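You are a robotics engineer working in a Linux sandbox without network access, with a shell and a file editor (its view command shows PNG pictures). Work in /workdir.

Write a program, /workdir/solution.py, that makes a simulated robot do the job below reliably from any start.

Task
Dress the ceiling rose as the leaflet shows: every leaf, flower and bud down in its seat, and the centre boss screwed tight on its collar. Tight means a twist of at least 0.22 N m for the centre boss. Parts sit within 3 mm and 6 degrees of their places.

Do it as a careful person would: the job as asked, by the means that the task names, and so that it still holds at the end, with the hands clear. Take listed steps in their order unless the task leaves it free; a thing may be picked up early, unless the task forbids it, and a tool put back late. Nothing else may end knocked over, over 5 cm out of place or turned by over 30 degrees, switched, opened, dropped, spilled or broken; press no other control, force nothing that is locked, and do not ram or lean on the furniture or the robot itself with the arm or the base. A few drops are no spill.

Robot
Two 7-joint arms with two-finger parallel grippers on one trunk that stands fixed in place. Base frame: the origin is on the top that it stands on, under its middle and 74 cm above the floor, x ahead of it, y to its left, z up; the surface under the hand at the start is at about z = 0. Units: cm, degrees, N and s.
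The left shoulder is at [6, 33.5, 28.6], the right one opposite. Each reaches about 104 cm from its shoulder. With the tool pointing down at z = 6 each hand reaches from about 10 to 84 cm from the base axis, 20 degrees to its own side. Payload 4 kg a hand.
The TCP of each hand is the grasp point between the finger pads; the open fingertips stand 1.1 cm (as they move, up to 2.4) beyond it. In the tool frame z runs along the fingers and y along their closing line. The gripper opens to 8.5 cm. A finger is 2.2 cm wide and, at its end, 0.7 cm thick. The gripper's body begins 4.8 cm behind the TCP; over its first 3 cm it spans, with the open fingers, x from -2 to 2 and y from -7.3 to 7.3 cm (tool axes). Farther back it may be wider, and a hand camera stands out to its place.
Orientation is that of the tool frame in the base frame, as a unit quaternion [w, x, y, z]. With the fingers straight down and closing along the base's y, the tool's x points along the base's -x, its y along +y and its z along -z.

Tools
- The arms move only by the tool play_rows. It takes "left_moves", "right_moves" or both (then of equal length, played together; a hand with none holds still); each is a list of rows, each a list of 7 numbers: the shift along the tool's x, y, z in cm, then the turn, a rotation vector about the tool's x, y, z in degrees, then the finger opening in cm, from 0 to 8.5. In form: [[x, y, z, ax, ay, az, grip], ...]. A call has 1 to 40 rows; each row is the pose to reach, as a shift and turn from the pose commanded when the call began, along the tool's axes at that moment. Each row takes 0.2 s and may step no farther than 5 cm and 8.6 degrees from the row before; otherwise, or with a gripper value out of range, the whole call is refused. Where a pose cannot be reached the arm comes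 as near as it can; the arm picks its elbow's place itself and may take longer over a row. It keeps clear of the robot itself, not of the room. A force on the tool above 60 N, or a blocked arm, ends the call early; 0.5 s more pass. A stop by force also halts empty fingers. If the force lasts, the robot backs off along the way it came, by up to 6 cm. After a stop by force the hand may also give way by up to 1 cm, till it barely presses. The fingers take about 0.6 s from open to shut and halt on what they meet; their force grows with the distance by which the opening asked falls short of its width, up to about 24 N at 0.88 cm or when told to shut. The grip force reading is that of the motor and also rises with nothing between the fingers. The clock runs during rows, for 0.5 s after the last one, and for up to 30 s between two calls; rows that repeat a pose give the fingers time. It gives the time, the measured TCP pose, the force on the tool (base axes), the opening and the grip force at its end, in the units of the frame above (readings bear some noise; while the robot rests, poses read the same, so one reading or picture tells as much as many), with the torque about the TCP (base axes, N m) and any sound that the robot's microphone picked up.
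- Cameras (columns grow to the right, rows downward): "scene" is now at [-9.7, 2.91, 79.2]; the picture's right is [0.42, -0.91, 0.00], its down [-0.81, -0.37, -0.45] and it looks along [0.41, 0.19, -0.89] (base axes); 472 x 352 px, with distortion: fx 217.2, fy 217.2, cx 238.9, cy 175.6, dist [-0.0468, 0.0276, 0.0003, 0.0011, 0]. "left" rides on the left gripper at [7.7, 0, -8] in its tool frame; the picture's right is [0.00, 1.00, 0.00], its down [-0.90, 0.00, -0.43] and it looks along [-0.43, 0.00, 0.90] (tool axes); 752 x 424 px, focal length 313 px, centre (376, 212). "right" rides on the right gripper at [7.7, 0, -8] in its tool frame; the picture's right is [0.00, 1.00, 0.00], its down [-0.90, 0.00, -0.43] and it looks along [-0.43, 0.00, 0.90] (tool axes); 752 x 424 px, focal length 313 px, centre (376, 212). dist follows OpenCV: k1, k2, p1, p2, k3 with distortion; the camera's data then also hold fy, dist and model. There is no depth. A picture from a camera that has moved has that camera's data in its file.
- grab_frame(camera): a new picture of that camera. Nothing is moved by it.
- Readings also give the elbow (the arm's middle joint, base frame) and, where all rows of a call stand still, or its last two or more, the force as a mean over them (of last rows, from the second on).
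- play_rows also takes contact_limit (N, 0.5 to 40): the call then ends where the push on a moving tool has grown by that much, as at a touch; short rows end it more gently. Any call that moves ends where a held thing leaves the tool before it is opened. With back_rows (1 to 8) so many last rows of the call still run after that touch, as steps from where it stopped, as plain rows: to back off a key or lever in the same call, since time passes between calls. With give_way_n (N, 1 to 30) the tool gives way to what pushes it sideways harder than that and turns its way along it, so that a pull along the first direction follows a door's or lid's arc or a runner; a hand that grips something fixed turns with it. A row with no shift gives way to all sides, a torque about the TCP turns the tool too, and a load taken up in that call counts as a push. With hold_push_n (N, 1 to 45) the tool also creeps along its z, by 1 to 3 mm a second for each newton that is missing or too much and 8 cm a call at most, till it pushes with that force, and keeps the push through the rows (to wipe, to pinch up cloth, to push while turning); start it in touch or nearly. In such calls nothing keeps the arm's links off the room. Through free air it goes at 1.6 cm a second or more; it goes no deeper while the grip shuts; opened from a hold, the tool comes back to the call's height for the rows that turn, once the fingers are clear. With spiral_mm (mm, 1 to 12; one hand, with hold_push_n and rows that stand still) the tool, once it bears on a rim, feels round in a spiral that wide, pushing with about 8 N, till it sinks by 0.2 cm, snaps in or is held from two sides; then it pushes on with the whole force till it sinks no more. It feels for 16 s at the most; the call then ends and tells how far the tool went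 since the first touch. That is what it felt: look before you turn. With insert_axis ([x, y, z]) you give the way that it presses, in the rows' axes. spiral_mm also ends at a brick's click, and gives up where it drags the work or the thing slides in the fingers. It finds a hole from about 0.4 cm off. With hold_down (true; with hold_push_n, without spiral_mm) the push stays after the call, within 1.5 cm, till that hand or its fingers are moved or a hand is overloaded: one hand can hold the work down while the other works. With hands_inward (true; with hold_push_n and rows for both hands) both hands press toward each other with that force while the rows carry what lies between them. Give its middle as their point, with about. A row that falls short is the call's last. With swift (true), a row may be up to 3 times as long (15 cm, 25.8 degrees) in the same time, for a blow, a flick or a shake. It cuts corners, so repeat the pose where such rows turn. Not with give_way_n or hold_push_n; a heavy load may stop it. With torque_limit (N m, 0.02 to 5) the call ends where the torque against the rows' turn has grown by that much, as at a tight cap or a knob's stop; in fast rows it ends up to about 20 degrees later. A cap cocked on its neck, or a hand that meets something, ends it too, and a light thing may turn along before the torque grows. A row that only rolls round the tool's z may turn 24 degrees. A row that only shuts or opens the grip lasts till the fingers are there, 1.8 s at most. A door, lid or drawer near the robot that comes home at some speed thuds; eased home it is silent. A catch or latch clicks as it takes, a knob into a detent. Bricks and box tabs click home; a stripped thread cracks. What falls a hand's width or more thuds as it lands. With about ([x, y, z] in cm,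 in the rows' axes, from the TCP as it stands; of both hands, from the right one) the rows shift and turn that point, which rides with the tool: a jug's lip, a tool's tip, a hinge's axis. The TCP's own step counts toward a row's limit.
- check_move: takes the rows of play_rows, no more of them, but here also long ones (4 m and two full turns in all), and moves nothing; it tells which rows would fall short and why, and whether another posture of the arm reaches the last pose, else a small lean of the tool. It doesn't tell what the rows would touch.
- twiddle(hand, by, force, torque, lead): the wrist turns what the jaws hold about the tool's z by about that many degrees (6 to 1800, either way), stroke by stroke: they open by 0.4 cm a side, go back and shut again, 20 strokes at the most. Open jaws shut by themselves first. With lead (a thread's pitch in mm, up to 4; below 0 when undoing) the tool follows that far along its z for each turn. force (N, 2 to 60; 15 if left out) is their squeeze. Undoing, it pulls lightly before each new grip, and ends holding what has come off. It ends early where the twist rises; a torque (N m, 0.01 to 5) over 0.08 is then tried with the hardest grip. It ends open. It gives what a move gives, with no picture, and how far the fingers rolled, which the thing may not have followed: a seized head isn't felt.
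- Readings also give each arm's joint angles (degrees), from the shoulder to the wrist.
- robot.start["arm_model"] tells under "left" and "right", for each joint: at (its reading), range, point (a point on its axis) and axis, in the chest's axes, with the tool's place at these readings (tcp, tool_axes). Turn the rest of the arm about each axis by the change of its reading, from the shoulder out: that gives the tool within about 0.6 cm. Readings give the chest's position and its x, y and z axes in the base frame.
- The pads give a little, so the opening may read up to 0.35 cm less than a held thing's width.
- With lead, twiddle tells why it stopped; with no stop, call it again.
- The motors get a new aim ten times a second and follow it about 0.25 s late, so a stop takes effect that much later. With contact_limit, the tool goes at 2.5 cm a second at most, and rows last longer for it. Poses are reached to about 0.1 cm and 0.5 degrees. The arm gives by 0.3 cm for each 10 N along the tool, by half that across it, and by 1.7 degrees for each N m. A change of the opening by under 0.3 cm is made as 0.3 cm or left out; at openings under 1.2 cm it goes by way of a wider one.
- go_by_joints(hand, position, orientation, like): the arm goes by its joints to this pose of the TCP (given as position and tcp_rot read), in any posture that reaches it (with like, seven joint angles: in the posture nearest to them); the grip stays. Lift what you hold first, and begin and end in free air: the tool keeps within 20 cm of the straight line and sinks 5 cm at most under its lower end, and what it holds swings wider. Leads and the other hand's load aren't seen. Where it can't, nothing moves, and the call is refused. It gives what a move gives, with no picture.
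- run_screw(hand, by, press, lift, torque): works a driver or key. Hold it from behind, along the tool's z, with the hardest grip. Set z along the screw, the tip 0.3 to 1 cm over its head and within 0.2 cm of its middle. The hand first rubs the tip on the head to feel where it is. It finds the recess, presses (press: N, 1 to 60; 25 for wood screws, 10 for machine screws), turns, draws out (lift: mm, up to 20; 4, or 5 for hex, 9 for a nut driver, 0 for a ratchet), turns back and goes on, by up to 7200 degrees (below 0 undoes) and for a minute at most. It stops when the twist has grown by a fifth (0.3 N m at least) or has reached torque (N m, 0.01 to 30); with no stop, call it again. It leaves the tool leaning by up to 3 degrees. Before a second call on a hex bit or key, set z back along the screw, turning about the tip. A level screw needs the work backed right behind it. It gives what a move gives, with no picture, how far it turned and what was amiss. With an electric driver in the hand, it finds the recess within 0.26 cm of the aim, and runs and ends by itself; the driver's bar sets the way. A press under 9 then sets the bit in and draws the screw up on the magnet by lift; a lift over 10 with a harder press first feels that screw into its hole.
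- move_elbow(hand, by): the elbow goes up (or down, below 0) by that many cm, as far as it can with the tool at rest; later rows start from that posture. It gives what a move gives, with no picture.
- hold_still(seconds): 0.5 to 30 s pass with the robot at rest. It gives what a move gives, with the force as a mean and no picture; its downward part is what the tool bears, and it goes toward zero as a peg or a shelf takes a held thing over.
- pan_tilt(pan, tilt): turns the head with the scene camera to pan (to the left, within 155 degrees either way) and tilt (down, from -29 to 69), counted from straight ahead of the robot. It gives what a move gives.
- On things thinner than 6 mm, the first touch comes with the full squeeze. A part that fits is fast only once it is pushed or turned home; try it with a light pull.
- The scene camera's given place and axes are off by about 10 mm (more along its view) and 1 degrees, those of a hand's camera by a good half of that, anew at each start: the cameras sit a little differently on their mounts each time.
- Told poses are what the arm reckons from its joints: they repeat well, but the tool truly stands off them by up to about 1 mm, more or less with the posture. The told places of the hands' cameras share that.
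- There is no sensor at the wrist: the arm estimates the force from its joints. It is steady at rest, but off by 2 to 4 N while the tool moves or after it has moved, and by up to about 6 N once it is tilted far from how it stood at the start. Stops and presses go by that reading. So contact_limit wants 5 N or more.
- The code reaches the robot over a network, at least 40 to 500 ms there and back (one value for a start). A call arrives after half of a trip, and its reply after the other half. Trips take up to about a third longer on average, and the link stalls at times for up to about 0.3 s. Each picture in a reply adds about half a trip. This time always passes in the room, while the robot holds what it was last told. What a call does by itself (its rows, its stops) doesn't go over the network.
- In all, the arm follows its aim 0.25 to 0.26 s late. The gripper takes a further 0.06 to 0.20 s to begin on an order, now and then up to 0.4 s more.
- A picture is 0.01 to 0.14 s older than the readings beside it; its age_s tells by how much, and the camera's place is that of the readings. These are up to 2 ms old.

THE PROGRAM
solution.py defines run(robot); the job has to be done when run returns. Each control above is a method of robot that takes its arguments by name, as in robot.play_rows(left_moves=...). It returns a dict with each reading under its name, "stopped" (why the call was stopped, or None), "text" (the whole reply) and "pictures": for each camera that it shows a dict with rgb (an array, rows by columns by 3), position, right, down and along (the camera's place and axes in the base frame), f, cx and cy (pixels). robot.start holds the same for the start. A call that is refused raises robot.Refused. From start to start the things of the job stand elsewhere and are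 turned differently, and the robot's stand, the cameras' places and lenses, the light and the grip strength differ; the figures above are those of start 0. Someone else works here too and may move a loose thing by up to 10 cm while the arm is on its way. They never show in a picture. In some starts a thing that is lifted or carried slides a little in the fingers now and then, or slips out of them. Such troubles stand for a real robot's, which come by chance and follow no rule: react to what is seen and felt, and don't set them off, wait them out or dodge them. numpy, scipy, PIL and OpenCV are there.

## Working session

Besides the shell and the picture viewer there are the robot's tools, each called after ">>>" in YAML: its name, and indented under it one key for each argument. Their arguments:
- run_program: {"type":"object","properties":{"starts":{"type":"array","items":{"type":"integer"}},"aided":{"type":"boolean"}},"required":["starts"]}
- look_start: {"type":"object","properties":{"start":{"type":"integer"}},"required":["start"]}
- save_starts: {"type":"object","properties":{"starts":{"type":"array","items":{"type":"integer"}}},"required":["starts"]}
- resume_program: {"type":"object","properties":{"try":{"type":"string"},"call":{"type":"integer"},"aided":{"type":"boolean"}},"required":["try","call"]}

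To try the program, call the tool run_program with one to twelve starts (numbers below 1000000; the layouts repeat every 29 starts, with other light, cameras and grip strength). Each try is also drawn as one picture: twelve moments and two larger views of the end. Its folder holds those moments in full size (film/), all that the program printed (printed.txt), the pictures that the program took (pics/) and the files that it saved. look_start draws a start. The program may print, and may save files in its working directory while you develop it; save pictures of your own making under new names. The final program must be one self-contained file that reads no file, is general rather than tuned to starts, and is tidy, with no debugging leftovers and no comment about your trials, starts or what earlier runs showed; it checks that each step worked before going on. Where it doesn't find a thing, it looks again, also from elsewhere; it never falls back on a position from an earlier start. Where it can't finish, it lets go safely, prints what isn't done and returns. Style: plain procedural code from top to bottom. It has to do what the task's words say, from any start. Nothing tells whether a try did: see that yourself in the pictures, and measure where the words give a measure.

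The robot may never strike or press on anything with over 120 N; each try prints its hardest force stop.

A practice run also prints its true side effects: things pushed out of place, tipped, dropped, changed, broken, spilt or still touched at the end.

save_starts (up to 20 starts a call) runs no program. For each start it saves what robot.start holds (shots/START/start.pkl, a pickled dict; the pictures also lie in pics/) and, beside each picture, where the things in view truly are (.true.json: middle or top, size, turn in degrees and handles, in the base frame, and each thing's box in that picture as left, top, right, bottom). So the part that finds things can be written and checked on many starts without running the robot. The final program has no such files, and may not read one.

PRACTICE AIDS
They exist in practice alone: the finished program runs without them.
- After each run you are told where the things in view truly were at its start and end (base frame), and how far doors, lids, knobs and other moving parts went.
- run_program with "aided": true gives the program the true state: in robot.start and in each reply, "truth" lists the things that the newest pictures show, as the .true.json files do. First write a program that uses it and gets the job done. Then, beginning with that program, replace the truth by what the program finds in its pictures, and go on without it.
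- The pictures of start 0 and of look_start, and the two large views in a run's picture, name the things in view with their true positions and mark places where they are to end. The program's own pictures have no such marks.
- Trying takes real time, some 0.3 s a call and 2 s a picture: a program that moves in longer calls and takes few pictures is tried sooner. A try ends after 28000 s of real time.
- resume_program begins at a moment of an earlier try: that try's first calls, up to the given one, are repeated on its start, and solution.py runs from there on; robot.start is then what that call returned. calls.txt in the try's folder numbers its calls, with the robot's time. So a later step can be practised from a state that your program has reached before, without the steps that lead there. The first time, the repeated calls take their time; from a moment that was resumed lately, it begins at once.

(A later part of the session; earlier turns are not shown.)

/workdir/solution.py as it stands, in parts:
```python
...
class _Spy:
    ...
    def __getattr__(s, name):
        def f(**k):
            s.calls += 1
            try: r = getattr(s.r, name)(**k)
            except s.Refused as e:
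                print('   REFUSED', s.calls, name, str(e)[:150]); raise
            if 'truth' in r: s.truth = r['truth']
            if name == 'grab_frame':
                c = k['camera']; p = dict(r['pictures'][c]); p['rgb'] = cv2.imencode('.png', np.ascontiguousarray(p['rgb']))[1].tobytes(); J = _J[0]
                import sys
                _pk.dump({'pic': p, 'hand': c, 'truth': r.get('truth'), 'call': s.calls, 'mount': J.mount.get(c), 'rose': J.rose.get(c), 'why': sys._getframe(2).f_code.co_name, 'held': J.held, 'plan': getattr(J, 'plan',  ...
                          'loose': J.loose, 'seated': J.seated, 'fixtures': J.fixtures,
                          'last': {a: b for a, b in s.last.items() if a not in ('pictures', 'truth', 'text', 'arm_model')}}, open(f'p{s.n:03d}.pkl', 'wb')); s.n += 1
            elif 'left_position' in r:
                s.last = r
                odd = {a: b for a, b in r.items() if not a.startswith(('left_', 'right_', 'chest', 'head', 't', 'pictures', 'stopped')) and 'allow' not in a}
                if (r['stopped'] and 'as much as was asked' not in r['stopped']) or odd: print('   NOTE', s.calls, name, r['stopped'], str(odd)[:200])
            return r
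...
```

```bash
cd /workdir; python3 lg.py 015 016
```

```text
===== 015_start0
ROUND 183 collar1 boss1 bud6 leaf6 flower6
MOVE c217 p35 t348 boss left [35.4 55.6] pitch26 w3.55 -> [33. 49.] s3.2 | REFUSED 235 go_by_joints it found no way there; nothing moved | NOTE 240 go_by_joints stopped (left hand): the force on the tool passed its limit at 71 N (the readings are from after the stop); the commanded pose i | NOTE 241 play_rows None {'stops so far': '1, the hardest at 71 N'} | NOTE 242 go_by_joints None {'stops so far': '1, the hardest at 71 N'} | NOTE 243 go_by_joints None {'stops so far': '1, the hardest at 71 N'} | NOTE 244 go_by_joints None {'stops so far': '1, the hardest at 71 N'} | NOTE 245 go_by_joints None {'stops so far': '1, the hardest at 71 N'} | NOTE 246 go_by_joints None {'stops so far': '1, the hardest at 71 N'} | REFUSED 247 go_by_joints it found no way there; nothing moved | TRAVEL FAILED 247 left [34.2  48.96  6.79] | NOTE 248 play_rows None {'stops so far': '1, the hardest at 71 N'} | R
MOVE c264 p37 t432 boss left [33. 53.] pitch0 w3.55 -> 0 s3.3 | NOTE 265 play_rows None {'stops so far': '1, the hardest at 71 N'} | NOTE 266 play_rows None {'stops so far': '1, the hardest at 71 N'} | NOTE 267 go_by_joints None {'stops so far': '1, the hardest at 71 N'} | NOTE 268 go_by_joints None {'stops so far': '1, the hardest at 71 N'} | NOTE 269 go_by_joints None {'stops so far': '1, the hardest at 71 N'} | NOTE 270 go_by_joints None {'stops so far': '1, the hardest at 71 N'} | NOTE 271 go_by_joints None {'stops so far': '1, the hardest at 71 N'} | NOTE 272 go_by_joints None {'stops so far': '1, the hardest at 71 N'} | NOTE 273 go_by_joints None {'stops so far': '1, the hardest at 71 N'} | NOTE 275 play_rows None {'stops so far': '1, the hardest at 71 N'} |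 NOTE 276 play_rows None {'stops so far': '1, the hardest at 71 N'} | NOTE 277 play_rows None {'stops so far': '1, the hardest
MOVE c301 p41 t628 bud left [42.8 -0.4] pitch0 w1.8 -> 0 s3.5 | NOTE 302 play_rows None {'stops so far': '1, the hardest at 71 N'} | NOTE 303 go_by_joints None {'stops so far': '1, the hardest at 71 N'} | NOTE 304 go_by_joints None {'stops so far': '1, the hardest at 71 N'} | NOTE 305 go_by_joints None {'stops so far': '1, the hardest at 71 N'} | NOTE 307 play_rows None {'stops so far': '1, the hardest at 71 N'} | NOTE 308 play_rows None {'stops so far': '1, the hardest at 71 N'} | NOTE 309 play_rows None {'stops so far': '1, the hardest at 71 N'} | NOTE 310 play_rows None {'stops so far': '1, the hardest at 71 N'} | NOTE 312 play_rows None {'stops so far': '1, the hardest at 71 N'} | NOTE 313 play_rows None {'stops so far': '1, the hardest at 71 N'} | NOTE 314 play_rows None {'stops so far': '1, the hardest at 71 N'} | NOTE 315 go_by_joints None {'stops so far': '1, the hardest at 71 N'
MOVE c329 p45 t664 bud left [25.7 -5.2] pitch0 w1.8 -> 5 s3.4 | NOTE 330 play_rows None {'stops so far': '1, the hardest at 71 N'} | NOTE 331 go_by_joints None {'stops so far': '1, the hardest at 71 N'} | NOTE 332 go_by_joints None {'stops so far': '1, the hardest at 71 N'} | NOTE 333 go_by_joints None {'stops so far': '1, the hardest at 71 N'} | NOTE 334 go_by_joints None {'stops so far': '1, the hardest at 71 N'} | NOTE 336 play_rows None {'stops so far': '1, the hardest at 71 N'} | NOTE 337 play_rows None {'stops so far': '1, the hardest at 71 N'} | NOTE 338 play_rows None {'stops so far': '1, the hardest at 71 N'} | NOTE 339 play_rows None {'stops so far': '1, the hardest at 71 N'} | NOTE 341 play_rows None {'stops so far': '1, the hardest at 71 N'} | NOTE 342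 play_rows None {'stops so far': '1, the hardest at 71 N'} | NOTE 343 play_rows None {'stops so far': '1, the hardest at 71 N'
MOVE c361 p49 t710 bud left [ 19.9 -16.6] pitch0 w1.8 -> 1 s3.4 | NOTE 362 play_rows None {'stops so far': '1, the hardest at 71 N'} | NOTE 363 go_by_joints None {'stops so far': '1, the hardest at 71 N'} | NOTE 364 go_by_joints None {'stops so far': '1, the hardest at 71 N'} | NOTE 365 go_by_joints None {'stops so far': '1, the hardest at 71 N'} | NOTE 366 go_by_joints None {'stops so far': '1, the hardest at 71 N'} | NOTE 368 play_rows None {'stops so far': '1, the hardest at 71 N'} | NOTE 369 play_rows None {'stops so far': '1, the hardest at 71 N'} | NOTE 370 play_rows None {'stops so far': '1, the hardest at 71 N'} | NOTE 372 play_rows None {'stops so far': '1, the hardest at 71 N'} | NOTE 373 play_rows None {'stops so far': '1, the hardest at 71 N'} | NOTE 374 play_rows None {'stops so far': '1, the hardest at 71 N'} | NOTE 375 go_by_joints None {'stops so far': '1, the hardest at 
MOVE c394 p53 t753 bud left [  3.9 -15.4] pitch16 w1.8 -> 4 s2.0 | NOTE 395 play_rows None {'stops so far': '1, the hardest at 71 N'} | NOTE 396 go_by_joints None {'stops so far': '1, the hardest at 71 N'} | NOTE 397 go_by_joints None {'stops so far': '1, the hardest at 71 N'} | NOTE 398 go_by_joints None {'stops so far': '1, the hardest at 71 N'} | NOTE 399 go_by_joints None {'stops so far': '1, the hardest at 71 N'} | NOTE 400 go_by_joints None {'stops so far': '1, the hardest at 71 N'} | NOTE 401 go_by_joints None {'stops so far': '1, the hardest at 71 N'} | NOTE 402 go_by_joints None {'stops so far': '1, the hardest at 71 N'} | NOTE 404 play_rows None {'stops so far': '1, the hardest at 71 N'} | NOTE 405 play_rows None {'stops so far': '1, the hardest at 71 N'}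 | NOTE 406 play_rows None {'stops so far': '1, the hardest at 71 N'} | NOTE 407 play_rows None {'stops so far': '1, the hard
MOVE c432 p57 t811 bud right [11.1 23.7] pitch16 w1.8 -> 3 s1.1 | NOTE 433 go_by_joints None {'stops so far': '1, the hardest at 71 N'} | NOTE 434 go_by_joints None {'stops so far': '1, the hardest at 71 N'} | NOTE 435 go_by_joints None {'stops so far': '1, the hardest at 71 N'} | NOTE 436 go_by_joints None {'stops so far': '1, the hardest at 71 N'} | NOTE 437 go_by_joints None {'stops so far': '1, the hardest at 71 N'} | NOTE 438 go_by_joints None {'stops so far': '1, the hardest at 71 N'} | NOTE 439 go_by_joints None {'stops so far': '1, the hardest at 71 N'} | NOTE 440 go_by_joints None {'stops so far': '1, the hardest at 71 N'} | NOTE 441 go_by_joints None {'stops so far': '1, the hardest at 71 N'} | NOTE 442 play_rows None {'stops so far': '1, the hardest at 71 N'} | NOTE 443 go_by_joints None {'stops so far': '1, the hardest at 71 N'} | NOTE 444 go_by_joints None {'stops so far': '
MOVE c487 p61 t891 bud right [5.5 6.6] pitch16 w1.8 -> 2 s1.6 | NOTE 488 play_rows None {'stops so far': '1, the hardest at 71 N'} | NOTE 489 go_by_joints None {'stops so far': '1, the hardest at 71 N'} | NOTE 490 go_by_joints None {'stops so far': '1, the hardest at 71 N'} | NOTE 491 go_by_joints None {'stops so far': '1, the hardest at 71 N'} | NOTE 492 go_by_joints None {'stops so far': '1, the hardest at 71 N'} | NOTE 493 play_rows None {'stops so far': '1, the hardest at 71 N'} | NOTE 495 play_rows None {'stops so far': '1, the hardest at 71 N'} | NOTE 497 play_rows None {'stops so far': '1, the hardest at 71 N'} | NOTE 498 play_rows None {'stops so far': '1, the hardest at 71 N'} | NOTE 499 play_rows None {'stops so far': '1, the hardest at 71 N'} | NOTE 500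 play_rows None {'stops so far': '1, the hardest at 71 N'} | NOTE 501 go_by_joints None {'stops so far': '1, the hardest at 71
MOVE c518 p65 t939 leaf left [25.2 65.2] pitch0 w4.0 -> 0 s2.8 | NOTE 519 go_by_joints None {'stops so far': '1, the hardest at 71 N'} | NOTE 520 go_by_joints None {'stops so far': '1, the hardest at 71 N'} | NOTE 521 go_by_joints None {'stops so far': '1, the hardest at 71 N'} | NOTE 522 go_by_joints None {'stops so far': '1, the hardest at 71 N'} | NOTE 523 go_by_joints None {'stops so far': '1, the hardest at 71 N'} | NOTE 524 go_by_joints None {'stops so far': '1, the hardest at 71 N'} | NOTE 525 go_by_joints None {'stops so far': '1, the hardest at 71 N'} | NOTE 526 go_by_joints None {'stops so far': '1, the hardest at 71 N'} | NOTE 527 go_by_joints None {'stops so far': '1, the hardest at 71 N'} | NOTE 528 go_by_joints None {'stops so far': '1, the hardest at 71 N'} | NOTE 529 go_by_joints None {'stops so far': '1, the hardest at 71 N'} | NOTE 530 play_rows None {'stops so far': '1
MOVE c559 p69 t996 leaf left [14.9 74.7] pitch0 w4.0 -> 4 s3.3 | NOTE 560 play_rows None {'stops so far': '1, the hardest at 71 N'} | NOTE 561 go_by_joints None {'stops so far': '1, the hardest at 71 N'} | NOTE 562 go_by_joints None {'stops so far': '1, the hardest at 71 N'} | NOTE 563 go_by_joints None {'stops so far': '1, the hardest at 71 N'} | NOTE 564 go_by_joints None {'stops so far': '1, the hardest at 71 N'} | NOTE 565 go_by_joints None {'stops so far': '1, the hardest at 71 N'} | NOTE 566 go_by_joints None {'stops so far': '1, the hardest at 71 N'} | NOTE 567 go_by_joints None {'stops so far': '1, the hardest at 71 N'} | NOTE 569 play_rows None {'stops so far': '1, the hardest at 71 N'} | NOTE 570 play_rows None {'stops so far': '1, the hardest at 71 N'}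 | NOTE 571 play_rows None {'stops so far': '1, the hardest at 71 N'} | NOTE 572 play_rows None {'stops so far': '1, the hardes
MOVE c597 p73 t1047 leaf left [50.  60.9] pitch0 w4.0 -> 5 s3.3 | NOTE 598 play_rows None {'stops so far': '1, the hardest at 71 N'} | NOTE 599 go_by_joints None {'stops so far': '1, the hardest at 71 N'} | NOTE 600 go_by_joints None {'stops so far': '1, the hardest at 71 N'} | NOTE 601 go_by_joints None {'stops so far': '1, the hardest at 71 N'} | NOTE 602 go_by_joints None {'stops so far': '1, the hardest at 71 N'} | NOTE 603 go_by_joints None {'stops so far': '1, the hardest at 71 N'} | NOTE 604 go_by_joints None {'stops so far': '1, the hardest at 71 N'} | NOTE 606 play_rows None {'stops so far': '1, the hardest at 71 N'} | NOTE 607 play_rows None {'stops so far': '1, the hardest at 71 N'} | NOTE 609 play_rows None {'stops so far': '1, the hardest at 71 N'} | NOTE 610 play_rows None {'stops so far': '1, the hardest at 71 N'} | NOTE 611 play_rows None {'stops so far': '1, the hardest 
MOVE c626 p77 t1089 leaf left [10.8 55.3] pitch16 w4.0 -> 1 s1.9 | NOTE 627 play_rows None {'stops so far': '1, the hardest at 71 N'} | NOTE 628 go_by_joints None {'stops so far': '1, the hardest at 71 N'} | NOTE 629 go_by_joints None {'stops so far': '1, the hardest at 71 N'} | NOTE 630 go_by_joints None {'stops so far': '1, the hardest at 71 N'} | NOTE 631 go_by_joints None {'stops so far': '1, the hardest at 71 N'} | NOTE 632 go_by_joints None {'stops so far': '1, the hardest at 71 N'} | NOTE 633 go_by_joints None {'stops so far': '1, the hardest at 71 N'} | NOTE 634 go_by_joints None {'stops so far': '1, the hardest at 71 N'} | NOTE 635 go_by_joints None {'stops so far': '1, the hardest at 71 N'} | NOTE 636 go_by_joints None {'stops so far': '1, the hardest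 at 71 N'} | NOTE 638 play_rows None {'stops so far': '1, the hardest at 71 N'} | NOTE 639 play_rows None {'stops so far': '1, th
MOVE c662 p81 t1135 leaf left [21.9 44.4] pitch30 w7.6 -> [29. -7.] s2.5 | NOTE 663 play_rows None {'stops so far': '1, the hardest at 71 N'} | NOTE 664 go_by_joints None {'stops so far': '1, the hardest at 71 N'} | NOTE 665 go_by_joints None {'stops so far': '1, the hardest at 71 N'} | NOTE 666 go_by_joints None {'stops so far': '1, the hardest at 71 N'} | NOTE 667 go_by_joints None {'stops so far': '1, the hardest at 71 N'} | NOTE 669 play_rows None {'stops so far': '1, the hardest at 71 N'} | NOTE 671 play_rows None {'stops so far': '1, the hardest at 71 N'} | NOTE 672 play_rows None {'stops so far': '1, the hardest at 71 N'} | NOTE 673 play_rows None {'stops so far': '1, the hardest at 71 N'} | NOTE 674 go_by_joints None {'stops so far': '1, the hardest at 71 N'} | NOTE 675 go_by_joints None {'stops so far': '1, the hardest at 71 N'} | NOTE 676 go_by_joints None {'stops so far': '1, 
MOVE c688 p83 t1175 leaf right [29. -7.] pitch0 w4.0 -> 2 s2.7 | NOTE 689 go_by_joints None {'stops so far': '1, the hardest at 71 N'} | NOTE 690 go_by_joints None {'stops so far': '1, the hardest at 71 N'} | NOTE 691 go_by_joints None {'stops so far': '1, the hardest at 71 N'} | NOTE 692 go_by_joints None {'stops so far': '1, the hardest at 71 N'} | NOTE 693 go_by_joints None {'stops so far': '1, the hardest at 71 N'} | NOTE 694 go_by_joints None {'stops so far': '1, the hardest at 71 N'} | NOTE 695 go_by_joints None {'stops so far': '1, the hardest at 71 N'} | NOTE 696 go_by_joints None {'stops so far': '1, the hardest at 71 N'} | NOTE 697 go_by_joints None {'stops so far': '1, the hardest at 71 N'} | NOTE 698 go_by_joints None {'stops so far': '1, the hardest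 at 71 N'} | NOTE 699 go_by_joints None {'stops so far': '1, the hardest at 71 N'} | NOTE 700 play_rows None {'stops so far': '1
MOVE c731 p87 t1238 leaf left [ 0.  45.1] pitch30 w4.0 -> [ 5. 17.] s3.0 | NOTE 732 go_by_joints None {'stops so far': '1, the hardest at 71 N'} | NOTE 733 go_by_joints None {'stops so far': '1, the hardest at 71 N'} | NOTE 734 go_by_joints None {'stops so far': '1, the hardest at 71 N'} | NOTE 735 go_by_joints None {'stops so far': '1, the hardest at 71 N'} | NOTE 736 go_by_joints None {'stops so far': '1, the hardest at 71 N'} | NOTE 737 go_by_joints None {'stops so far': '1, the hardest at 71 N'} | NOTE 738 go_by_joints None {'stops so far': '1, the hardest at 71 N'} | NOTE 739 go_by_joints None {'stops so far': '1, the hardest at 71 N'} | NOTE 740 go_by_joints None {'stops so far': '1, the hardest at 71 N'} | NOTE 741 go_by_joints None {'stops so far': '1, the hardest at 71 N'} | NOTE 742 go_by_joints None {'stops so far': '1, the hardest at 71 N'} | NOTE 743 play_rows None {'stops s
MOVE c783 p89 t1320 leaf right [ 5. 17.] pitch-16 w4.0 -> 3 s1.3 | NOTE 784 go_by_joints None {'stops so far': '1, the hardest at 71 N'} | NOTE 785 go_by_joints None {'stops so far': '1, the hardest at 71 N'} | NOTE 786 go_by_joints None {'stops so far': '1, the hardest at 71 N'} | NOTE 787 go_by_joints None {'stops so far': '1, the hardest at 71 N'} | NOTE 788 go_by_joints None {'stops so far': '1, the hardest at 71 N'} | NOTE 789 go_by_joints None {'stops so far': '1, the hardest at 71 N'} | NOTE 790 go_by_joints None {'stops so far': '1, the hardest at 71 N'} | NOTE 791 go_by_joints None {'stops so far': '1, the hardest at 71 N'} | NOTE 792 go_by_joints None {'stops so far': '1, the hardest at 71 N'} | NOTE 793 go_by_joints None {'stops so far': '1, the hardest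 at 71 N'} | NOTE 794 go_by_joints None {'stops so far': '1, the hardest at 71 N'} | NOTE 795 go_by_joints None {'stops so far
MOVE c838 p93 t1423 flower right [36.5  1.2] pitch0 w3.4 -> 0 s3.2 | NOTE 839 play_rows None {'stops so far': '1, the hardest at 71 N'} | NOTE 840 go_by_joints None {'stops so far': '1, the hardest at 71 N'} | NOTE 841 go_by_joints None {'stops so far': '1, the hardest at 71 N'} | NOTE 842 go_by_joints None {'stops so far': '1, the hardest at 71 N'} | NOTE 844 play_rows None {'stops so far': '1, the hardest at 71 N'} | NOTE 845 play_rows None {'stops so far': '1, the hardest at 71 N'} | NOTE 846 play_rows None {'stops so far': '1, the hardest at 71 N'} | NOTE 848 play_rows None {'stops so far': '1, the hardest at 71 N'} | NOTE 849 play_rows None {'stops so far': '1, the hardest at 71 N'} | NOTE 850 play_rows None {'stops so far': '1, the hardest at 71 N'} | NOTE 851 go_by_joints None {'stops so far': '1, the hardest at 71 N'} | NOTE 852 go_by_joints None {'stops so far': '1, the hardest 
< truncated lines 21-36 >
....61 0.80 0.74 0.36
MOVE c943 p94 t1634 leaf right [23.6 38.4] pitch-10 w7.6 -> [20. -4.] s2.2 | sink 0.28
MOVE c982 p96 t1700 leaf right [20. -4.] pitch0 w4.0 -> 3 s3.4 | sink 0.40 0.38 0.37 0.41 0.44 0.43 0.39 0.33 0.38 0.46 0.25 | sits True 0.85 [-0.2  -0.04] true leaf d[0.21 0.13] z2.5 tilt5
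MOVE c1101 p102 t1888 leaf right [20. -4.] pitch0 w4.0 -> 1 s2.7 | NOTE 1133 go_by_joints stopped (right hand): the held thing left the tool | LOOK ABOUT 1134 104 [22.24  3.47  9.21] | loose 8 seated 12
MOVE c1140 p106 t1951 leaf right [15.3 -0.7] pitch0 w4.0 -> 1 s3.3 | sink -0.08 | sits False 0.74 [0.28 0.  ] true leaf d[-0.03  0.65] z2.6 tilt180
MOVE c1305 p124 t2206 flower left [  8.7 -16.8] pitch8 w3.4 -> 0 s1.8 | sink 0.30 0.51 0.28 0.43 0.26 | sits True 1.00 [-0.08  0.09] true flower d[-0.1   0.07] z2.6 tilt0
MOVE c1366 p128 t2302 flower left [ 15.2 -30.1] pitch16 w3.4 -> 4 s1.1 | NO LOCAL ROSE | sink 0.08 | sits True 1.00 [-0.08 -0.06] true flower d[-0.03 -0.03] z2.6 tilt0
MOVE c1400 p132 t2354 flower right [ -2.4 -11.2] pitch16 w3.4 -> 2 s0.7 | PICK FAILED 1430 4.72 1.0
MOVE c1430 p133 t2400 flower right [ -1.9 -11. ] pitch8 w3.4 -> 2 s0.8 | TRAVEL FAILED 1441 right [18.54 29.5   7.01] | sink -0.00
MOVE c1458 p135 t2445 flower right [20. -4.] pitch0 w3.4 -> 3 s3.1 | NO LOCAL ROSE | sink 0.03 | sits True 1.00 [-0.01 -0.04] true flower d[0.1  0.02] z2.6 tilt0
MOVE c1483 p139 t2480 flower right [-0.5  8.4] pitch-30 w3.4 -> [20. -4.] s1.3 | PICK FAILED 1486 4.75 1.0
MOVE c1486 p140 t2485 flower right [-0.1  8.2] pitch-46 w3.4 -> [20. -4.] s1.2 | NOTE 1495 play_rows None {'right hand out of reach, approached as far as the arm can': "row 3 (row 3: the arm would meet the robot's body; short by 0. | LOOK ABOUT 1497 142 [-0.13  8.19  0.  ] | loose 1 seated 19 | PICK FAILED 1508 8.53 1.0
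MOVE c1508 p144 t2518 flower left [-0.4  8.2] pitch45 w3.4 -> [20. -4.] s0.6 | TRAVEL FAILED 1520 left [-3.05 10.34  8.41] | PICK FAILED 1520 4.72 0.98
ROUND 1619 collar0 boss0 bud0 leaf0 flower1
MOVE c1619 p158 t2687 flower right [-0.4  8.4] pitch-46 w3.4 -> [20. -4.] s1.3 | PICK FAILED 1626 4.72 1.0
ROUND 1729 collar0 boss0 bud0 leaf0 flower1
MOVE c1729 p173 t2848 flower right [-0.3  8.3] pitch-46 w3.4 -> [20. -4.] s1.2 | PICK FAILED 1735 4.72 1.0
Not finished: a flower could not be brought to its seat
END 1735 174 2862.7 seated 19 cpu 50
clean moves 20
===== 015_start15
TRAVEL FAILED 39 left [15.23 13.17 10.  ] | TRAVEL FAILED 49 left [21.6  17.54 10.  ] | TRAVEL FAILED 168 left [-10.    30.25  34.  ]
ROUND 244 collar1 boss1 bud6 leaf6 flower6
MOVE c326 p38 t575 boss right [ 35.  -20.9] pitch0 w3.55 -> 0 s2.8 | NOTE 330 go_by_joints stopped (left hand): the arm was blocked (hand on something outside); the commanded pose is now the measured one {'stops so far' | NOTE 331 play_rows None {'stops so far': 1} | NOTE 332 go_by_joints None {'stops so far': 1} | NOTE 333 go_by_joints None {'stops so far': 1} | NOTE 334 go_by_joints None {'stops so far': 1} | NOTE 335 go_by_joints None {'stops so far': 1} | NOTE 336 go_by_joints None {'stops so far': 1} | NOTE 337 go_by_joints None {'stops so far': 1} | NOTE 338 go_by_joints None {'stops so far': 1} | NOTE 339 go_by_joints None {'stops so far': 1} | NOTE 340 go_by_joints None {'stops so far': 1} | NOTE 341 go_by_joints None {'stops so far': 1} | NOTE 342 go_by_joints None {'stops so far': 1} | NOTE 343 play_rows None {'stops so far': 1} | NOTE 344 go_by_joints None {'stops so far': 1} 
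MOVE c368 p42 t645 boss left [ 31.4 -24.9] pitch0 w3.55 -> [ 31. -25.] s2.7 | NOTE 369 go_by_joints None {'stops so far': 1} | NOTE 370 go_by_joints None {'stops so far': 1} | NOTE 371 go_by_joints None {'stops so far': 1} | NOTE 372 go_by_joints None {'stops so far': 1} | NOTE 373 go_by_joints None {'stops so far': 1} | NOTE 374 go_by_joints None {'stops so far': 1} | NOTE 375 go_by_joints None {'stops so far': 1} | NOTE 376 go_by_joints None {'stops so far': 1} | NOTE 377 play_rows None {'stops so far': 1} | NOTE 378 go_by_joints None {'stops so far': 1} | NOTE 379 go_by_joints None {'stops so far': 1} | NOTE 380 go_by_joints None {'stops so far': 1} | NOTE 381 go_by_joints None {'stops so far': 1} | NOTE 382 go_by_joints None {'stops so far': 1} | NOTE 383 go_by_joints None {'stops so far': 1} | NOTE 384 go_by_joints None {'stops so far': 1} | NOTE 385 go_by_joints None {'stops so far
MOVE c401 p44 t707 boss right [ 31.  -24.9] pitch26 w3.55 -> [ 31. -25.] s3.1 | NOTE 402 go_by_joints None {'stops so far': 1} | NOTE 403 go_by_joints None {'stops so far': 1} | NOTE 404 go_by_joints None {'stops so far': 1} | NOTE 405 go_by_joints None {'stops so far': 1} | NOTE 406 go_by_joints None {'stops so far': 1} | NOTE 407 go_by_joints None {'stops so far': 1} | NOTE 408 go_by_joints None {'stops so far': 1} | NOTE 409 go_by_joints None {'stops so far': 1} | NOTE 410 go_by_joints None {'stops so far': 1} | NOTE 411 go_by_joints None {'stops so far': 1} | NOTE 412 go_by_joints None {'stops so far': 1} | NOTE 413 play_rows None {'stops so far': 1} | NOTE 414 go_by_joints None {'stops so far': 1} | NOTE 415 go_by_joints None {'stops so far': 1} | NOTE 416 go_by_joints None {'stops so far': 1} | NOTE 417 go_by_joints None {'stops so far': 1} | NOTE 418 go_by_joints None {'stops so f
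MOVE c462 p46 t821 boss left [ 27.  -32.9] pitch26 w3.55 -> [ 31. -25.] s3.1 | NOTE 463 go_by_joints None {'stops so far': 1} | NOTE 464 go_by_joints None {'stops so far': 1} | NOTE 465 go_by_joints None {'stops so far': 1} | NOTE 466 go_by_joints None {'stops so far': 1} | NOTE 467 go_by_joints None {'stops so far': 1} | NOTE 468 go_by_joints None {'stops so far': 1} | NOTE 469 go_by_joints None {'stops so far': 1} | NOTE 470 go_by_joints None {'stops so far': 1} | NOTE 471 play_rows None {'stops so far': 1} | NOTE 472 go_by_joints None {'stops so far': 1} | NOTE 473 go_by_joints None {'stops so far': 1} | NOTE 474 go_by_joints None {'stops so far': 1} | NOTE 475 go_by_joints None {'stops so far': 1} | NOTE 476 go_by_joints None {'stops so far': 1} | NOTE 477 go_by_joints None {'stops so far': 1} | NOTE 478 go_by_joints None {'stops so far': 1} | NOTE 479 go_by_joints None {'stops so fa
MOVE c498 p48 t888 boss right [ 31.  -24.9] pitch0 w3.55 -> 0 s2.7 | NOTE 499 play_rows None {'stops so far': 1} | NOTE 500 go_by_joints None {'stops so far': 1} | NOTE 501 go_by_joints None {'stops so far': 1} | NOTE 502 go_by_joints None {'stops so far': 1} | NOTE 503 go_by_joints None {'stops so far': 1} | NOTE 504 go_by_joints None {'stops so far': 1} | NOTE 505 go_by_joints stopped (left hand): the force on the tool passed its limit at 60 N (the readings are from after the stop); the commanded pose i | NOTE 506 go_by_joints None {'stops so far': '2, the hardest at 60 N'} | NOTE 507 go_by_joints None {'stops so far': '2, the hardest at 60 N'} | NOTE 508 go_by_joints None {'stops so far': '2, the hardest at 60 N'} | NOTE 509 go_by_joints None {'stops so far': '2, the hardest at 60 N'} | NOTE 510 go_by_joints None {'stops so far': '2, the hardest at 60 N'} | NOTE 511 go_by_joints None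 
ROUND 650 collar0 boss0 bud6 leaf6 flower7 | NOTE 651 go_by_joints None {'stops so far': '2, the hardest at 60 N'} | NOTE 652 go_by_joints None {'stops so far': '2, the hardest at 60 N'} | NOTE 653 go_by_joints None {'stops so far': '2, the hardest at 60 N'} | NOTE 654 go_by_joints None {'stops so far': '2, the hardest at 60 N'} | NOTE 655 go_by_joints None {'stops so far': '2, the hardest at 60 N'} | NOTE 656 go_by_joints None {'stops so far': '2, the hardest at 60 N'} | NOTE 657 go_by_joints None {'stops so far': '2, the hardest at 60 N'} | NOTE 658 go_by_joints None {'stops so far': '2, the hardest at 60 N'} | NOTE 659 go_by_joints None {'stops so far': '2, the hardest at 60 N'} | NOTE 660 go_by_joints None {'stops so far': '2, the hardest at 60 N'} | NOTE 661 play_rows None {'stops so far': '2, the hardest at 60 N'} | NOTE 662 go_by_joints None {'stops so far': '2, the hardest at 60 
ROUND 770 collar0 boss0 bud6 leaf6 flower7
Not finished: a boss could not be brought to its seat
END 770 80 1343.8 seated 1 cpu 35
clean moves 2
===== 015_start19
ROUND 192 collar1 boss1 bud6 leaf6 flower6
MOVE c247 p39 t403 boss right [18.  15.9] pitch26 w3.55 -> [14. 12.] s3.1 | REFUSED 267 go_by_joints it found no way there; nothing moved | sink 0.12
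MOVE c278 p41 t456 boss right [14.  11.9] pitch0 w3.55 -> 0 s3.4 | sink 0.62 | NOTE 309 twiddle None {'fingers rolled': 880.0, 'strokes': 6} | NOTE 310 twiddle TQ {'fingers rolled': 553.0, 'strokes': 6} | NOTE 311 twiddle TQ {'fingers rolled': 0.0, 'strokes': 2} | sits False 0.25 [-0.03  0.16]
MOVE c374 p53 t724 bud right [ 35.1 -51.2] pitch0 w1.8 -> 0 s3.4 | sink 0.35 0.51 0.09 | sits True 0.86 [-0.1   0.02] true bud d[ 0.05 -0.05] z2.6 tilt0
MOVE c411 p57 t776 bud right [ 21.8 -61.7] pitch0 w1.8 -> 1 s3.3 | sink 0.23 | sits True 0.99 [-0.16 -0.  ] true bud d[ 0.03 -0.1 ] z2.6 tilt0
MOVE c449 p61 t826 bud right [ 35.4 -40.7] pitch0 w1.8 -> 4 s3.2 | LOOK ABOUT 461 63 [ 35.62 -40.7    0.  ] | loose 14 seated 6 | PICK FAILED 468 8.53 1.0
MOVE c468 p65 t849 bud right [ 33.6 -49.5] pitch0 w1.8 -> 4 s3.3 | sink 0.20 | sits True 1.00 [ 0.09 -0.02] true bud d[ 0.06 -0.13] z2.6 tilt0
MOVE c631 p89 t1090 leaf right [54.  17.4] pitch0 w4.0 -> 2 s3.1 | sink 0.25 | sits True 1.00 [-0.01 -0.03] true leaf d[ 0.03 -0.08] z2.6 tilt0
MOVE c669 p93 t1142 leaf right [  4.7 -15.9] pitch16 w4.0 -> 3 s1.1 | PICK FAILED 674 5.31 0.99
MOVE c674 p94 t1150 leaf left [  5.3 -16.5] pitch20 w7.6 -> [ 10. -12.] s2.6 | LOOK ABOUT 697 95 [  5.28 -16.5    0.  ] | loose 7 seated 13 | PICK FAILED 705 8.53 0.45
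MOVE c723 p99 t1230 leaf left [ 10.  -12.1] pitch0 w4.0 -> 3 s3.1 | sink 0.50 0.51 0.51 0.52 0.51 0.53 0.51 0.52 0.51 0.53 0.45 0.55 0.51 0.52 0.54 0.53 0.51 0.04
MOVE c826 p102 t1388 leaf left [30.   3.9] pitch0 w4.0 -> 3 s3.4 | sink 0.49 0.48 0.48 0.48 0.49 0.48 0.50 0.44 0.48 0.51 0.45 0.49 0.48 0.47 0.50 0.50 0.47 0.04
MOVE c932 p105 t1544 leaf left [30.   3.9] pitch0 w4.0 -> 3 s3.4 | sink 0.46 0.47 0.39 0.43 0.46 0.45 0.47 0.45 0.44 0.46 0.47 0.45 0.46 0.44 0.45 0.46 0.45 -0.02
MOVE c1038 p108 t1702 leaf left [30.   3.9] pitch0 w4.0 -> 3 s3.4 | sink 0.48 0.48 0.45 0.48 0.50 0.48 0.49 0.47 0.48 0.47 0.42 0.50 0.49 0.49 0.42 0.48 0.48 0.02
MOVE c1157 p111 t1875 leaf left [30.   3.9] pitch0 w4.0 -> 3 s3.4 | NOTE 1168 play_rows stopped in row 5 (left hand): the held thing left the tool | LOOK ABOUT 1169 113 [29.59  3.63  6.99] | loose 7 seated 13
MOVE c1177 p115 t1900 leaf left [30.6  3.8] pitch0 w4.0 -> 3 s3.3 | sink 0.32 0.22 | sits True 0.98 [-0.16  0.04] true leaf d[0.05 0.09] z2.5 tilt5
MOVE c1211 p119 t1961 flower right [ 30.5 -45.6] pitch0 w3.4 -> 5 s2.5 | sink 0.26 | sits True 1.00 [ 0.   -0.04] true flower d[ 0.06 -0.13] z2.6 tilt0
MOVE c1340 p135 t2149 flower right [ 19.4 -45.8] pitch16 w3.4 -> 3 s1.7 | sink 0.48 0.46 0.25 | sits True 0.96 [0.06 0.17]
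END 1439 143 2299.2 seated 20 cpu 37
clean moves 14
===== 015_start20
ROUND 193 collar1 boss1 bud6 leaf6 flower6
MOVE c230 p36 t348 boss left [48.3 20.8] pitch26 w3.55 -> [41.  9.] s2.2 | REFUSED 261 go_by_joints it found no way there; nothing moved | sink -0.05
MOVE c270 p38 t410 boss left [40.9  9. ] pitch0 w3.55 -> 0 s3.4 | sink 0.54 | NOTE 298 twiddle None {'fingers rolled': 820.0, 'strokes': 6} | NOTE 299 twiddle TQ {'fingers rolled': 604.0, 'strokes': 6} | NOTE 300 twiddle TQ {'fingers rolled': 1.0, 'strokes': 2} | sits False 0.30 [-0.    0.04] true ollar d[0.16 0.03] z2.6 tilt0
MOVE c562 p72 t945 leaf right [22.5 20. ] pitch0 w4.0 -> 0 s3.3 | NO LOCAL ROSE | sink 0.02 | sits True 1.00 [-0.05 -0.07] true leaf d[0.01 0.02] z2.6 tilt0
MOVE c714 p90 t1172 leaf right [  2.  -13.6] pitch-46 w7.6 -> [17.  9.] s2.7 | TRAVEL FAILED 727 right [ -0.63 -14.48   7.72] | PICK FAILED 727 8.51 0.83
MOVE c727 p90 t1191 leaf right [  2.  -13.6] pitch38 w7.6 -> [17.  9.] s2.0 | TRAVEL FAILED 756 right [17.09  8.97  6.27] | TRAVEL FAILED 757 right [21.08  9.02  6.27] | TRAVEL FAILED 757 right [24.9   9.11  6.27] | TRAVEL FAILED 757 right [25.08  9.02  6.27] | REFUSED 761 go_by_joints it found no way there; nothing moved | sink 0.00
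MOVE c918 p108 t1458 flower right [ 50.6 -44.5] pitch0 w3.4 -> 2 s3.1 | NO LOCAL ROSE | sink 0.04 | sits True 1.00 [-0.08  0.05] true flower d[ 0. -0.] z2.6 tilt0
MOVE c949 p112 t1496 flower right [ 11.4 -61.6] pitch8 w3.4 -> 3 s1.8 | NO LOCAL ROSE | sink 0.01 | NO LOCAL ROSE | sits True 1.00 [0.01 0.08] true flower d[0.   0.03] z2.6 tilt0
MOVE c989 p116 t1548 flower right [  7.1 -52.2] pitch16 w3.4 -> 4 s1.4 | NO LOCAL ROSE | sink 0.11 | NO LOCAL ROSE | sits True 0.95 [ 0.1  -0.04] true flower d[-0.    0.05] z2.6 tilt0
END 1035 120 1607.4 seated 20 cpu 40
clean moves 17
===== 015_start7
ROUND 184 collar1 boss1 bud6 leaf6 flower6
MOVE c184 p31 t274 collar right [15.4 21.4] pitch0 w5.6 -> 0 s3.2 | sink 0.22 | sits True 0.99 [-0.11 -0.  ]
MOVE c235 p37 t357 boss right [38.  26.1] pitch0 w3.55 -> 0 s3.4 | sink 0.55 | NOTE 264 twiddle the grip shut on nothing {'heard': 'thud', 'fingers rolled': 170.0, 'strokes': 2} | NOTE 265 twiddle the jaws are shut, and hold nothing {'fingers rolled': 0.0, 'strokes': 0} | NOTE 266 twiddle the jaws are shut, and hold nothing {'fingers rolled': 0.0, 'strokes': 0} | NOTE 267 twiddle the jaws are shut, and hold nothing {'fingers rolled': 0.0, 'strokes': 0} | NOTE 268 twiddle the jaws are shut, and hold nothing {'fingers rolled': 0.0, 'strokes': 0} | NOTE 269 twiddle the jaws are shut, and hold nothing {'fingers rolled': 0.0, 'strokes': 0} | NOTE 270 twiddle the jaws are shut, and hold nothing {'fingers rolled': 0.0, 'strokes': 0} | NOTE 271 twiddle the jaws are shut, and hold nothing {'fingers rolled': 0.0, 'strokes': 0} | sits False 0.30 [-0.01  0.01]
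MOVE c398 p57 t604 bud right [ 53.5 -23.4] pitch0 w1.8 -> 2 s2.9 | LOOK ABOUT 403 58 [ 53.51 -23.42   0.  ] | loose 14 seated 6 | PICK FAILED 412 8.51 -0.04
MOVE c439 p64 t659 bud right [ 24.  -38.1] pitch16 w1.8 -> 5 s2.0 | sink 0.22 | sits True 0.95 [-0.11  0.  ] true bud d[ 0.06 -0.05] z2.6 tilt0
MOVE c561 p80 t824 leaf right [25.6 35.1] pitch0 w4.0 -> 0 s3.2 | sink 0.20 | sits True 1.00 [-0.    0.08] true leaf d[0.09 0.09] z2.6 tilt0
MOVE c809 p110 t1165 flower left [ 17.5 -30.5] pitch8 w3.4 -> 3 s1.6 | NO LOCAL ROSE | sink -0.03 | NO LOCAL ROSE | sits True 1.00 [-0.07 -0.06] true flower d[0.04 0.01] z2.6 tilt0
MOVE c880 p116 t1269 flower left [ 26.  -33.9] pitch0 w3.4 -> 4 s2.4 | NO LOCAL ROSE | sink 0.03 | sits True 1.00 [ 0.   -0.06] true flower d[ 0.02 -0.08] z2.6 tilt0
END 927 120 1339.6 seated 20 cpu 34
clean moves 17
```

```bash
cd /workdir; sed -i "s/and 'allow' not in a}/and 'allow' not in a and 'so far' not in a}/" hooks.py; sed -i "s/if not l.startswith(('   via','left \[','right \['))\]/if not l.startswith(('   via','left [','right [')) and 'None {.stops so far'.replace('.',chr(39)) not in l]/" lg.py; python3 lg.py 015_start0 015_start12 015_start15 | cut -c1-520 | grep -v "^MOVE.*flower"; sed -n '232,248p' runs/015_start0/calls.txt | cut -c1-260
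```

```text
===== 015_start0
ROUND 183 collar1 boss1 bud6 leaf6 flower6
MOVE c217 p35 t348 boss left [35.4 55.6] pitch26 w3.55 -> [33. 49.] s3.2 | REFUSED 235 go_by_joints it found no way there; nothing moved | NOTE 240 go_by_joints stopped (left hand): the force on the tool passed its limit at 71 N (the readings are from after the stop); the commanded pose i | REFUSED 247 go_by_joints it found no way there; nothing moved | TRAVEL FAILED 247 left [34.2  48.96  6.79] | REFUSED 249 go_by_joints it found no way there; nothing moved | NOTE 262 play_rows stopped in row 16 (left hand): the f
MOVE c264 p37 t432 boss left [33. 53.] pitch0 w3.55 -> 0 s3.3 | NOTE 291 play_rows stopped in row 7 (left hand): the force on the tool changed by as much as was asked; the commanded pose now lies on the row's line, | sink 0.56 | NOTE 293 twiddle TQ {'stops so far': '1, the hardest at 71 N', 'fingers rolled': 630.0, 'strokes': 6} | NOTE 294 twiddle TQ {'stops so far': '1, the hardest at 71 N', 'fingers rolled': 1.0, 'strokes': 2} | sits False 0.30 [0.07 0.12]
MOVE c301 p41 t628 bud left [42.8 -0.4] pitch0 w1.8 -> 0 s3.5 | NOTE 325 play_rows stopped in row 12 (left hand): the force on the tool changed by as much as was asked; the commanded pose now lies on the row's line | sink 0.03 | sits True 1.00 [0.01 0.03] true bud d[0.04 0.02] z2.6 tilt0
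MOVE c329 p45 t664 bud left [25.7 -5.2] pitch0 w1.8 -> 5 s3.4 | NOTE 357 play_rows stopped in row 11 (left hand): the force on the tool changed by as much as was asked; the commanded pose now lies on the row's line | sink -0.01 | sits True 1.00 [-0.09 -0.06] true bud d[ 0.02 -0.03] z2.6 tilt0
MOVE c361 p49 t710 bud left [ 19.9 -16.6] pitch0 w1.8 -> 1 s3.4 | NOTE 390 play_rows stopped in row 9 (left hand): the force on the tool changed by as much as was asked; the commanded pose now lies on the row's line, | sink 0.12 | sits True 1.00 [-0.02  0.04]
MOVE c394 p53 t753 bud left [  3.9 -15.4] pitch16 w1.8 -> 4 s2.0 | NOTE 419 play_rows stopped in row 7 (left hand): the force on the tool changed by as much as was asked; the commanded pose now lies on the row's line, | sink 0.44 | NOTE 425 play_rows stopped in row 5 (left hand): the force on the tool changed by as much as was asked; the commanded pose now lies on the row's line, | sink 0.67 | NOTE 428 play_rows stopped in row 8 (left hand): the force on the tool changed by as much as was asked; the commanded pose 
MOVE c432 p57 t811 bud right [11.1 23.7] pitch16 w1.8 -> 3 s1.1 | NOTE 483 play_rows stopped in row 14 (right hand): the force on the tool changed by as much as was asked; the commanded pose now lies on the row's lin | sink -0.09 | sits True 1.00 [-0.18 -0.04] true bud d[-0.08  0.09] z2.6 tilt0
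MOVE c487 p61 t891 bud right [5.5 6.6] pitch16 w1.8 -> 2 s1.6 | NOTE 514 play_rows stopped in row 15 (right hand): the force on the tool changed by as much as was asked; the commanded pose now lies on the row's lin | sink 0.01 | sits True 1.00 [ 0.08 -0.04] true bud d[-0.08  0.05] z2.6 tilt0
MOVE c518 p65 t939 leaf left [25.2 65.2] pitch0 w4.0 -> 0 s2.8 | NOTE 555 play_rows stopped in row 12 (left hand): the force on the tool changed by as much as was asked; the commanded pose now lies on the row's line | sink 0.01 | sits True 0.84 [ 0.06 -0.01] true leaf d[ 0.06 -0.08] z2.6 tilt0
MOVE c559 p69 t996 leaf left [14.9 74.7] pitch0 w4.0 -> 4 s3.3 | NOTE 593 play_rows stopped in row 11 (left hand): the force on the tool changed by as much as was asked; the commanded pose now lies on the row's line | sink 0.03 | sits True 0.96 [-0.08 -0.01] true leaf d[0.01 0.04] z2.6 tilt0
MOVE c597 p73 t1047 leaf left [50.  60.9] pitch0 w4.0 -> 5 s3.3 | NO LOCAL ROSE | NOTE 622 play_rows stopped in row 13 (left hand): the force on the tool changed by as much as was asked; the commanded pose now lies on the row's line | sink 0.01 | sits True 0.91 [0.07 0.01] true leaf d[0.03 0.02] z2.6 tilt0
MOVE c626 p77 t1089 leaf left [10.8 55.3] pitch16 w4.0 -> 1 s1.9 | NOTE 658 play_rows stopped in row 11 (left hand): the force on the tool changed by as much as was asked; the commanded pose now lies on the row's line | sink 0.02 | sits True 0.99 [-0.05  0.02] true leaf d[0.07 0.04] z2.6 tilt0
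MOVE c662 p81 t1135 leaf left [21.9 44.4] pitch30 w7.6 -> [29. -7.] s2.5 | NOTE 686 play_rows stopped in row 16 (left hand): the force on the tool changed by as much as was asked; the commanded pose now lies on the row's line | sink 0.03
MOVE c688 p83 t1175 leaf right [29. -7.] pitch0 w4.0 -> 2 s2.7 | NOTE 727 play_rows stopped in row 13 (right hand): the force on the tool changed by as much as was asked; the commanded pose now lies on the row's lin | sink 0.05 | sits True 1.00 [ 0.03 -0.02] true leaf d[-0.09  0.09] z2.6 tilt0
MOVE c731 p87 t1238 leaf left [ 0.  45.1] pitch30 w4.0 -> [ 5. 17.] s3.0 | NOTE 781 play_rows stopped in row 15 (left hand): the force on the tool changed by as much as was asked; the commanded pose now lies on the row's line | sink 0.04
MOVE c783 p89 t1320 leaf right [ 5. 17.] pitch-16 w4.0 -> 3 s1.3 | NOTE 834 play_rows stopped in row 11 (right hand): the force on the tool changed by as much as was asked; the commanded pose now lies on the row's lin | sink 0.11 | sits True 1.00 [-0.02  0.04] true leaf d[-0.09  0.09] z2.6 tilt0
END 1032 117 1704.1 seated 20 cpu 34
clean moves 1
===== 015_start12
TRAVEL FAILED 38 left [20.43 17.94 10.  ] | TRAVEL FAILED 48 left [24.88 24.25 10.  ]
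ROUND 187 collar1 boss1 bud6 leaf6 flower6
MOVE c276 p39 t463 boss right [ 24. -16.] pitch0 w3.55 -> 0 s2.7 | sink 0.75 0.87 0.74 0.88 0.80 0.93 0.81 0.85 0.96 0.98 0.98 0.97 0.99 0.98 0.97 0.96 0.97 0.35
MOVE c391 p42 t638 boss right [ 24. -16.] pitch0 w3.55 -> 0 s3.3 | PICK FAILED 395 4.75 1.0
MOVE c428 p45 t700 boss right [ 24. -16.] pitch0 w3.55 -> 0 s2.7 | PICK FAILED 449 4.75 1.0
MOVE c487 p48 t801 boss right [ 24. -16.] pitch0 w3.55 -> 0 s2.7 | PICK FAILED 508 4.75 1.0
MOVE c544 p51 t902 boss right [ 24. -16.] pitch0 w3.55 -> 0 s2.7 | sink 0.53 | NOTE 582 twiddle None {'fingers rolled': 1020.0, 'strokes': 6} | NOTE 583 twiddle TQ {'fingers rolled': 399.0, 'strokes': 5} | NOTE 584 twiddle TQ {'fingers rolled': 1.0, 'strokes': 2} | sits False 0.31 [0.02 0.09]
MOVE c647 p63 t1186 bud right [16.7  0. ] pitch0 w1.8 -> 5 s3.4 | sink 0.49 0.76 0.37 0.56 0.51 0.82 0.35 0.52 0.67 0.80 0.37 0.80 0.33 0.78 0.61 0.80 0.74 0.36
MOVE c943 p94 t1634 leaf right [23.6 38.4] pitch-10 w7.6 -> [20. -4.] s2.2 | sink 0.28
MOVE c982 p96 t1700 leaf right [20. -4.] pitch0 w4.0 -> 3 s3.4 | sink 0.40 0.38 0.37 0.41 0.44 0.43 0.39 0.33 0.38 0.46 0.25 | sits True 0.85 [-0.2  -0.04] true leaf d[0.21 0.13] z2.5 tilt5
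MOVE c1101 p102 t1888 leaf right [20. -4.] pitch0 w4.0 -> 1 s2.7 | NOTE 1133 go_by_joints stopped (right hand): the held thing left the tool | LOOK ABOUT 1134 104 [22.24  3.47  9.21] | loose 8 seated 12
MOVE c1140 p106 t1951 leaf right [15.3 -0.7] pitch0 w4.0 -> 1 s3.3 | sink -0.08 | sits False 0.74 [0.28 0.  ] true leaf d[-0.03  0.65] z2.6 tilt180
ROUND 1619 collar0 boss0 bud0 leaf0 flower1
ROUND 1729 collar0 boss0 bud0 leaf0 flower1
Not finished: a flower could not be brought to its seat
END 1735 174 2862.7 seated 19 cpu 50
clean moves 20
===== 015_start15
TRAVEL FAILED 39 left [15.23 13.17 10.  ] | TRAVEL FAILED 49 left [21.6  17.54 10.  ] | TRAVEL FAILED 168 left [-10.    30.25  34.  ]
ROUND 244 collar1 boss1 bud6 leaf6 flower6
MOVE c326 p38 t575 boss right [ 35.  -20.9] pitch0 w3.55 -> 0 s2.8 | NOTE 330 go_by_joints stopped (left hand): the arm was blocked (hand on something outside); the commanded pose is now the measured one {'stops so far' | NOTE 358 play_rows stopped in row 5 (right hand): the held thing left the tool; the commanded pose is now the measured one {'stops so far': 1} | LOOK ABOUT 359 40 [ 34.94 -21.27   7.68] | loose 19 seated 1
MOVE c368 p42 t645 boss left [ 31.4 -24.9] pitch0 w3.55 -> [ 31. -25.] s2.7 | NOTE 399 play_rows stopped in row 16 (left hand): the force on the tool changed by as much as was asked; the commanded pose now lies on the row's line | sink 0.04
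MOVE c401 p44 t707 boss right [ 31.  -24.9] pitch26 w3.55 -> [ 31. -25.] s3.1 | REFUSED 432 go_by_joints it found no way there; nothing moved | REFUSED 441 go_by_joints it found no way there; nothing moved | REFUSED 449 go_by_joints it found no way there; nothing moved | TRAVEL FAILED 449 right [ 30.99 -26.13   6.79] | NOTE 460 play_rows stopped in row 14 (right hand): the force on the tool changed by as much as was asked; the commanded pose now lies on the row's lin | sink 0.13
MOVE c462 p46 t821 boss left [ 27.  -32.9] pitch26 w3.55 -> [ 31. -25.] s3.1 | NOTE 496 play_rows stopped in row 13 (left hand): the force on the tool changed by as much as was asked; the commanded pose now lies on the row's line | sink 0.13
MOVE c498 p48 t888 boss right [ 31.  -24.9] pitch0 w3.55 -> 0 s2.7 | NOTE 505 go_by_joints stopped (left hand): the force on the tool passed its limit at 60 N (the readings are from after the stop); the commanded pose i | LOOK ABOUT 521 49 [ 30.97 -24.94   0.  ] | loose 19 seated 1 | PICK FAILED 528 8.53 0.02 | TRAVEL FAILED 624 right [21.83  8.63 34.  ] | TRAVEL FAILED 624 right [16.99 16.13 34.  ] | TRAVEL FAILED 624 right [22.57  6.58 34.  ]
ROUND 650 collar0 boss0 bud6 leaf6 flower7
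ROUND 770 collar0 boss0 bud6 leaf6 flower7
Not finished: a boss could not be brought to its seat
END 770 80 1343.8 seated 1 cpu 35
clean moves 2
232 368.4 s go_by_joints
233 370.4 s go_by_joints
234 372.5 s go_by_joints
235 374.3 s go_by_joints
236 376.1 s go_by_joints
237 377.6 s go_by_joints
238 379.6 s go_by_joints
239 381.4 s go_by_joints
240 382.7 s play_rows
241 385.6 s go_by_joints
242 387.9 s go_by_joints
243 389.9 s go_by_joints
244 391.9 s go_by_joints
245 394.2 s go_by_joints
246 395.7 s play_rows
247 398.6 s go_by_joints
248 401.4 s go_by_joints
```

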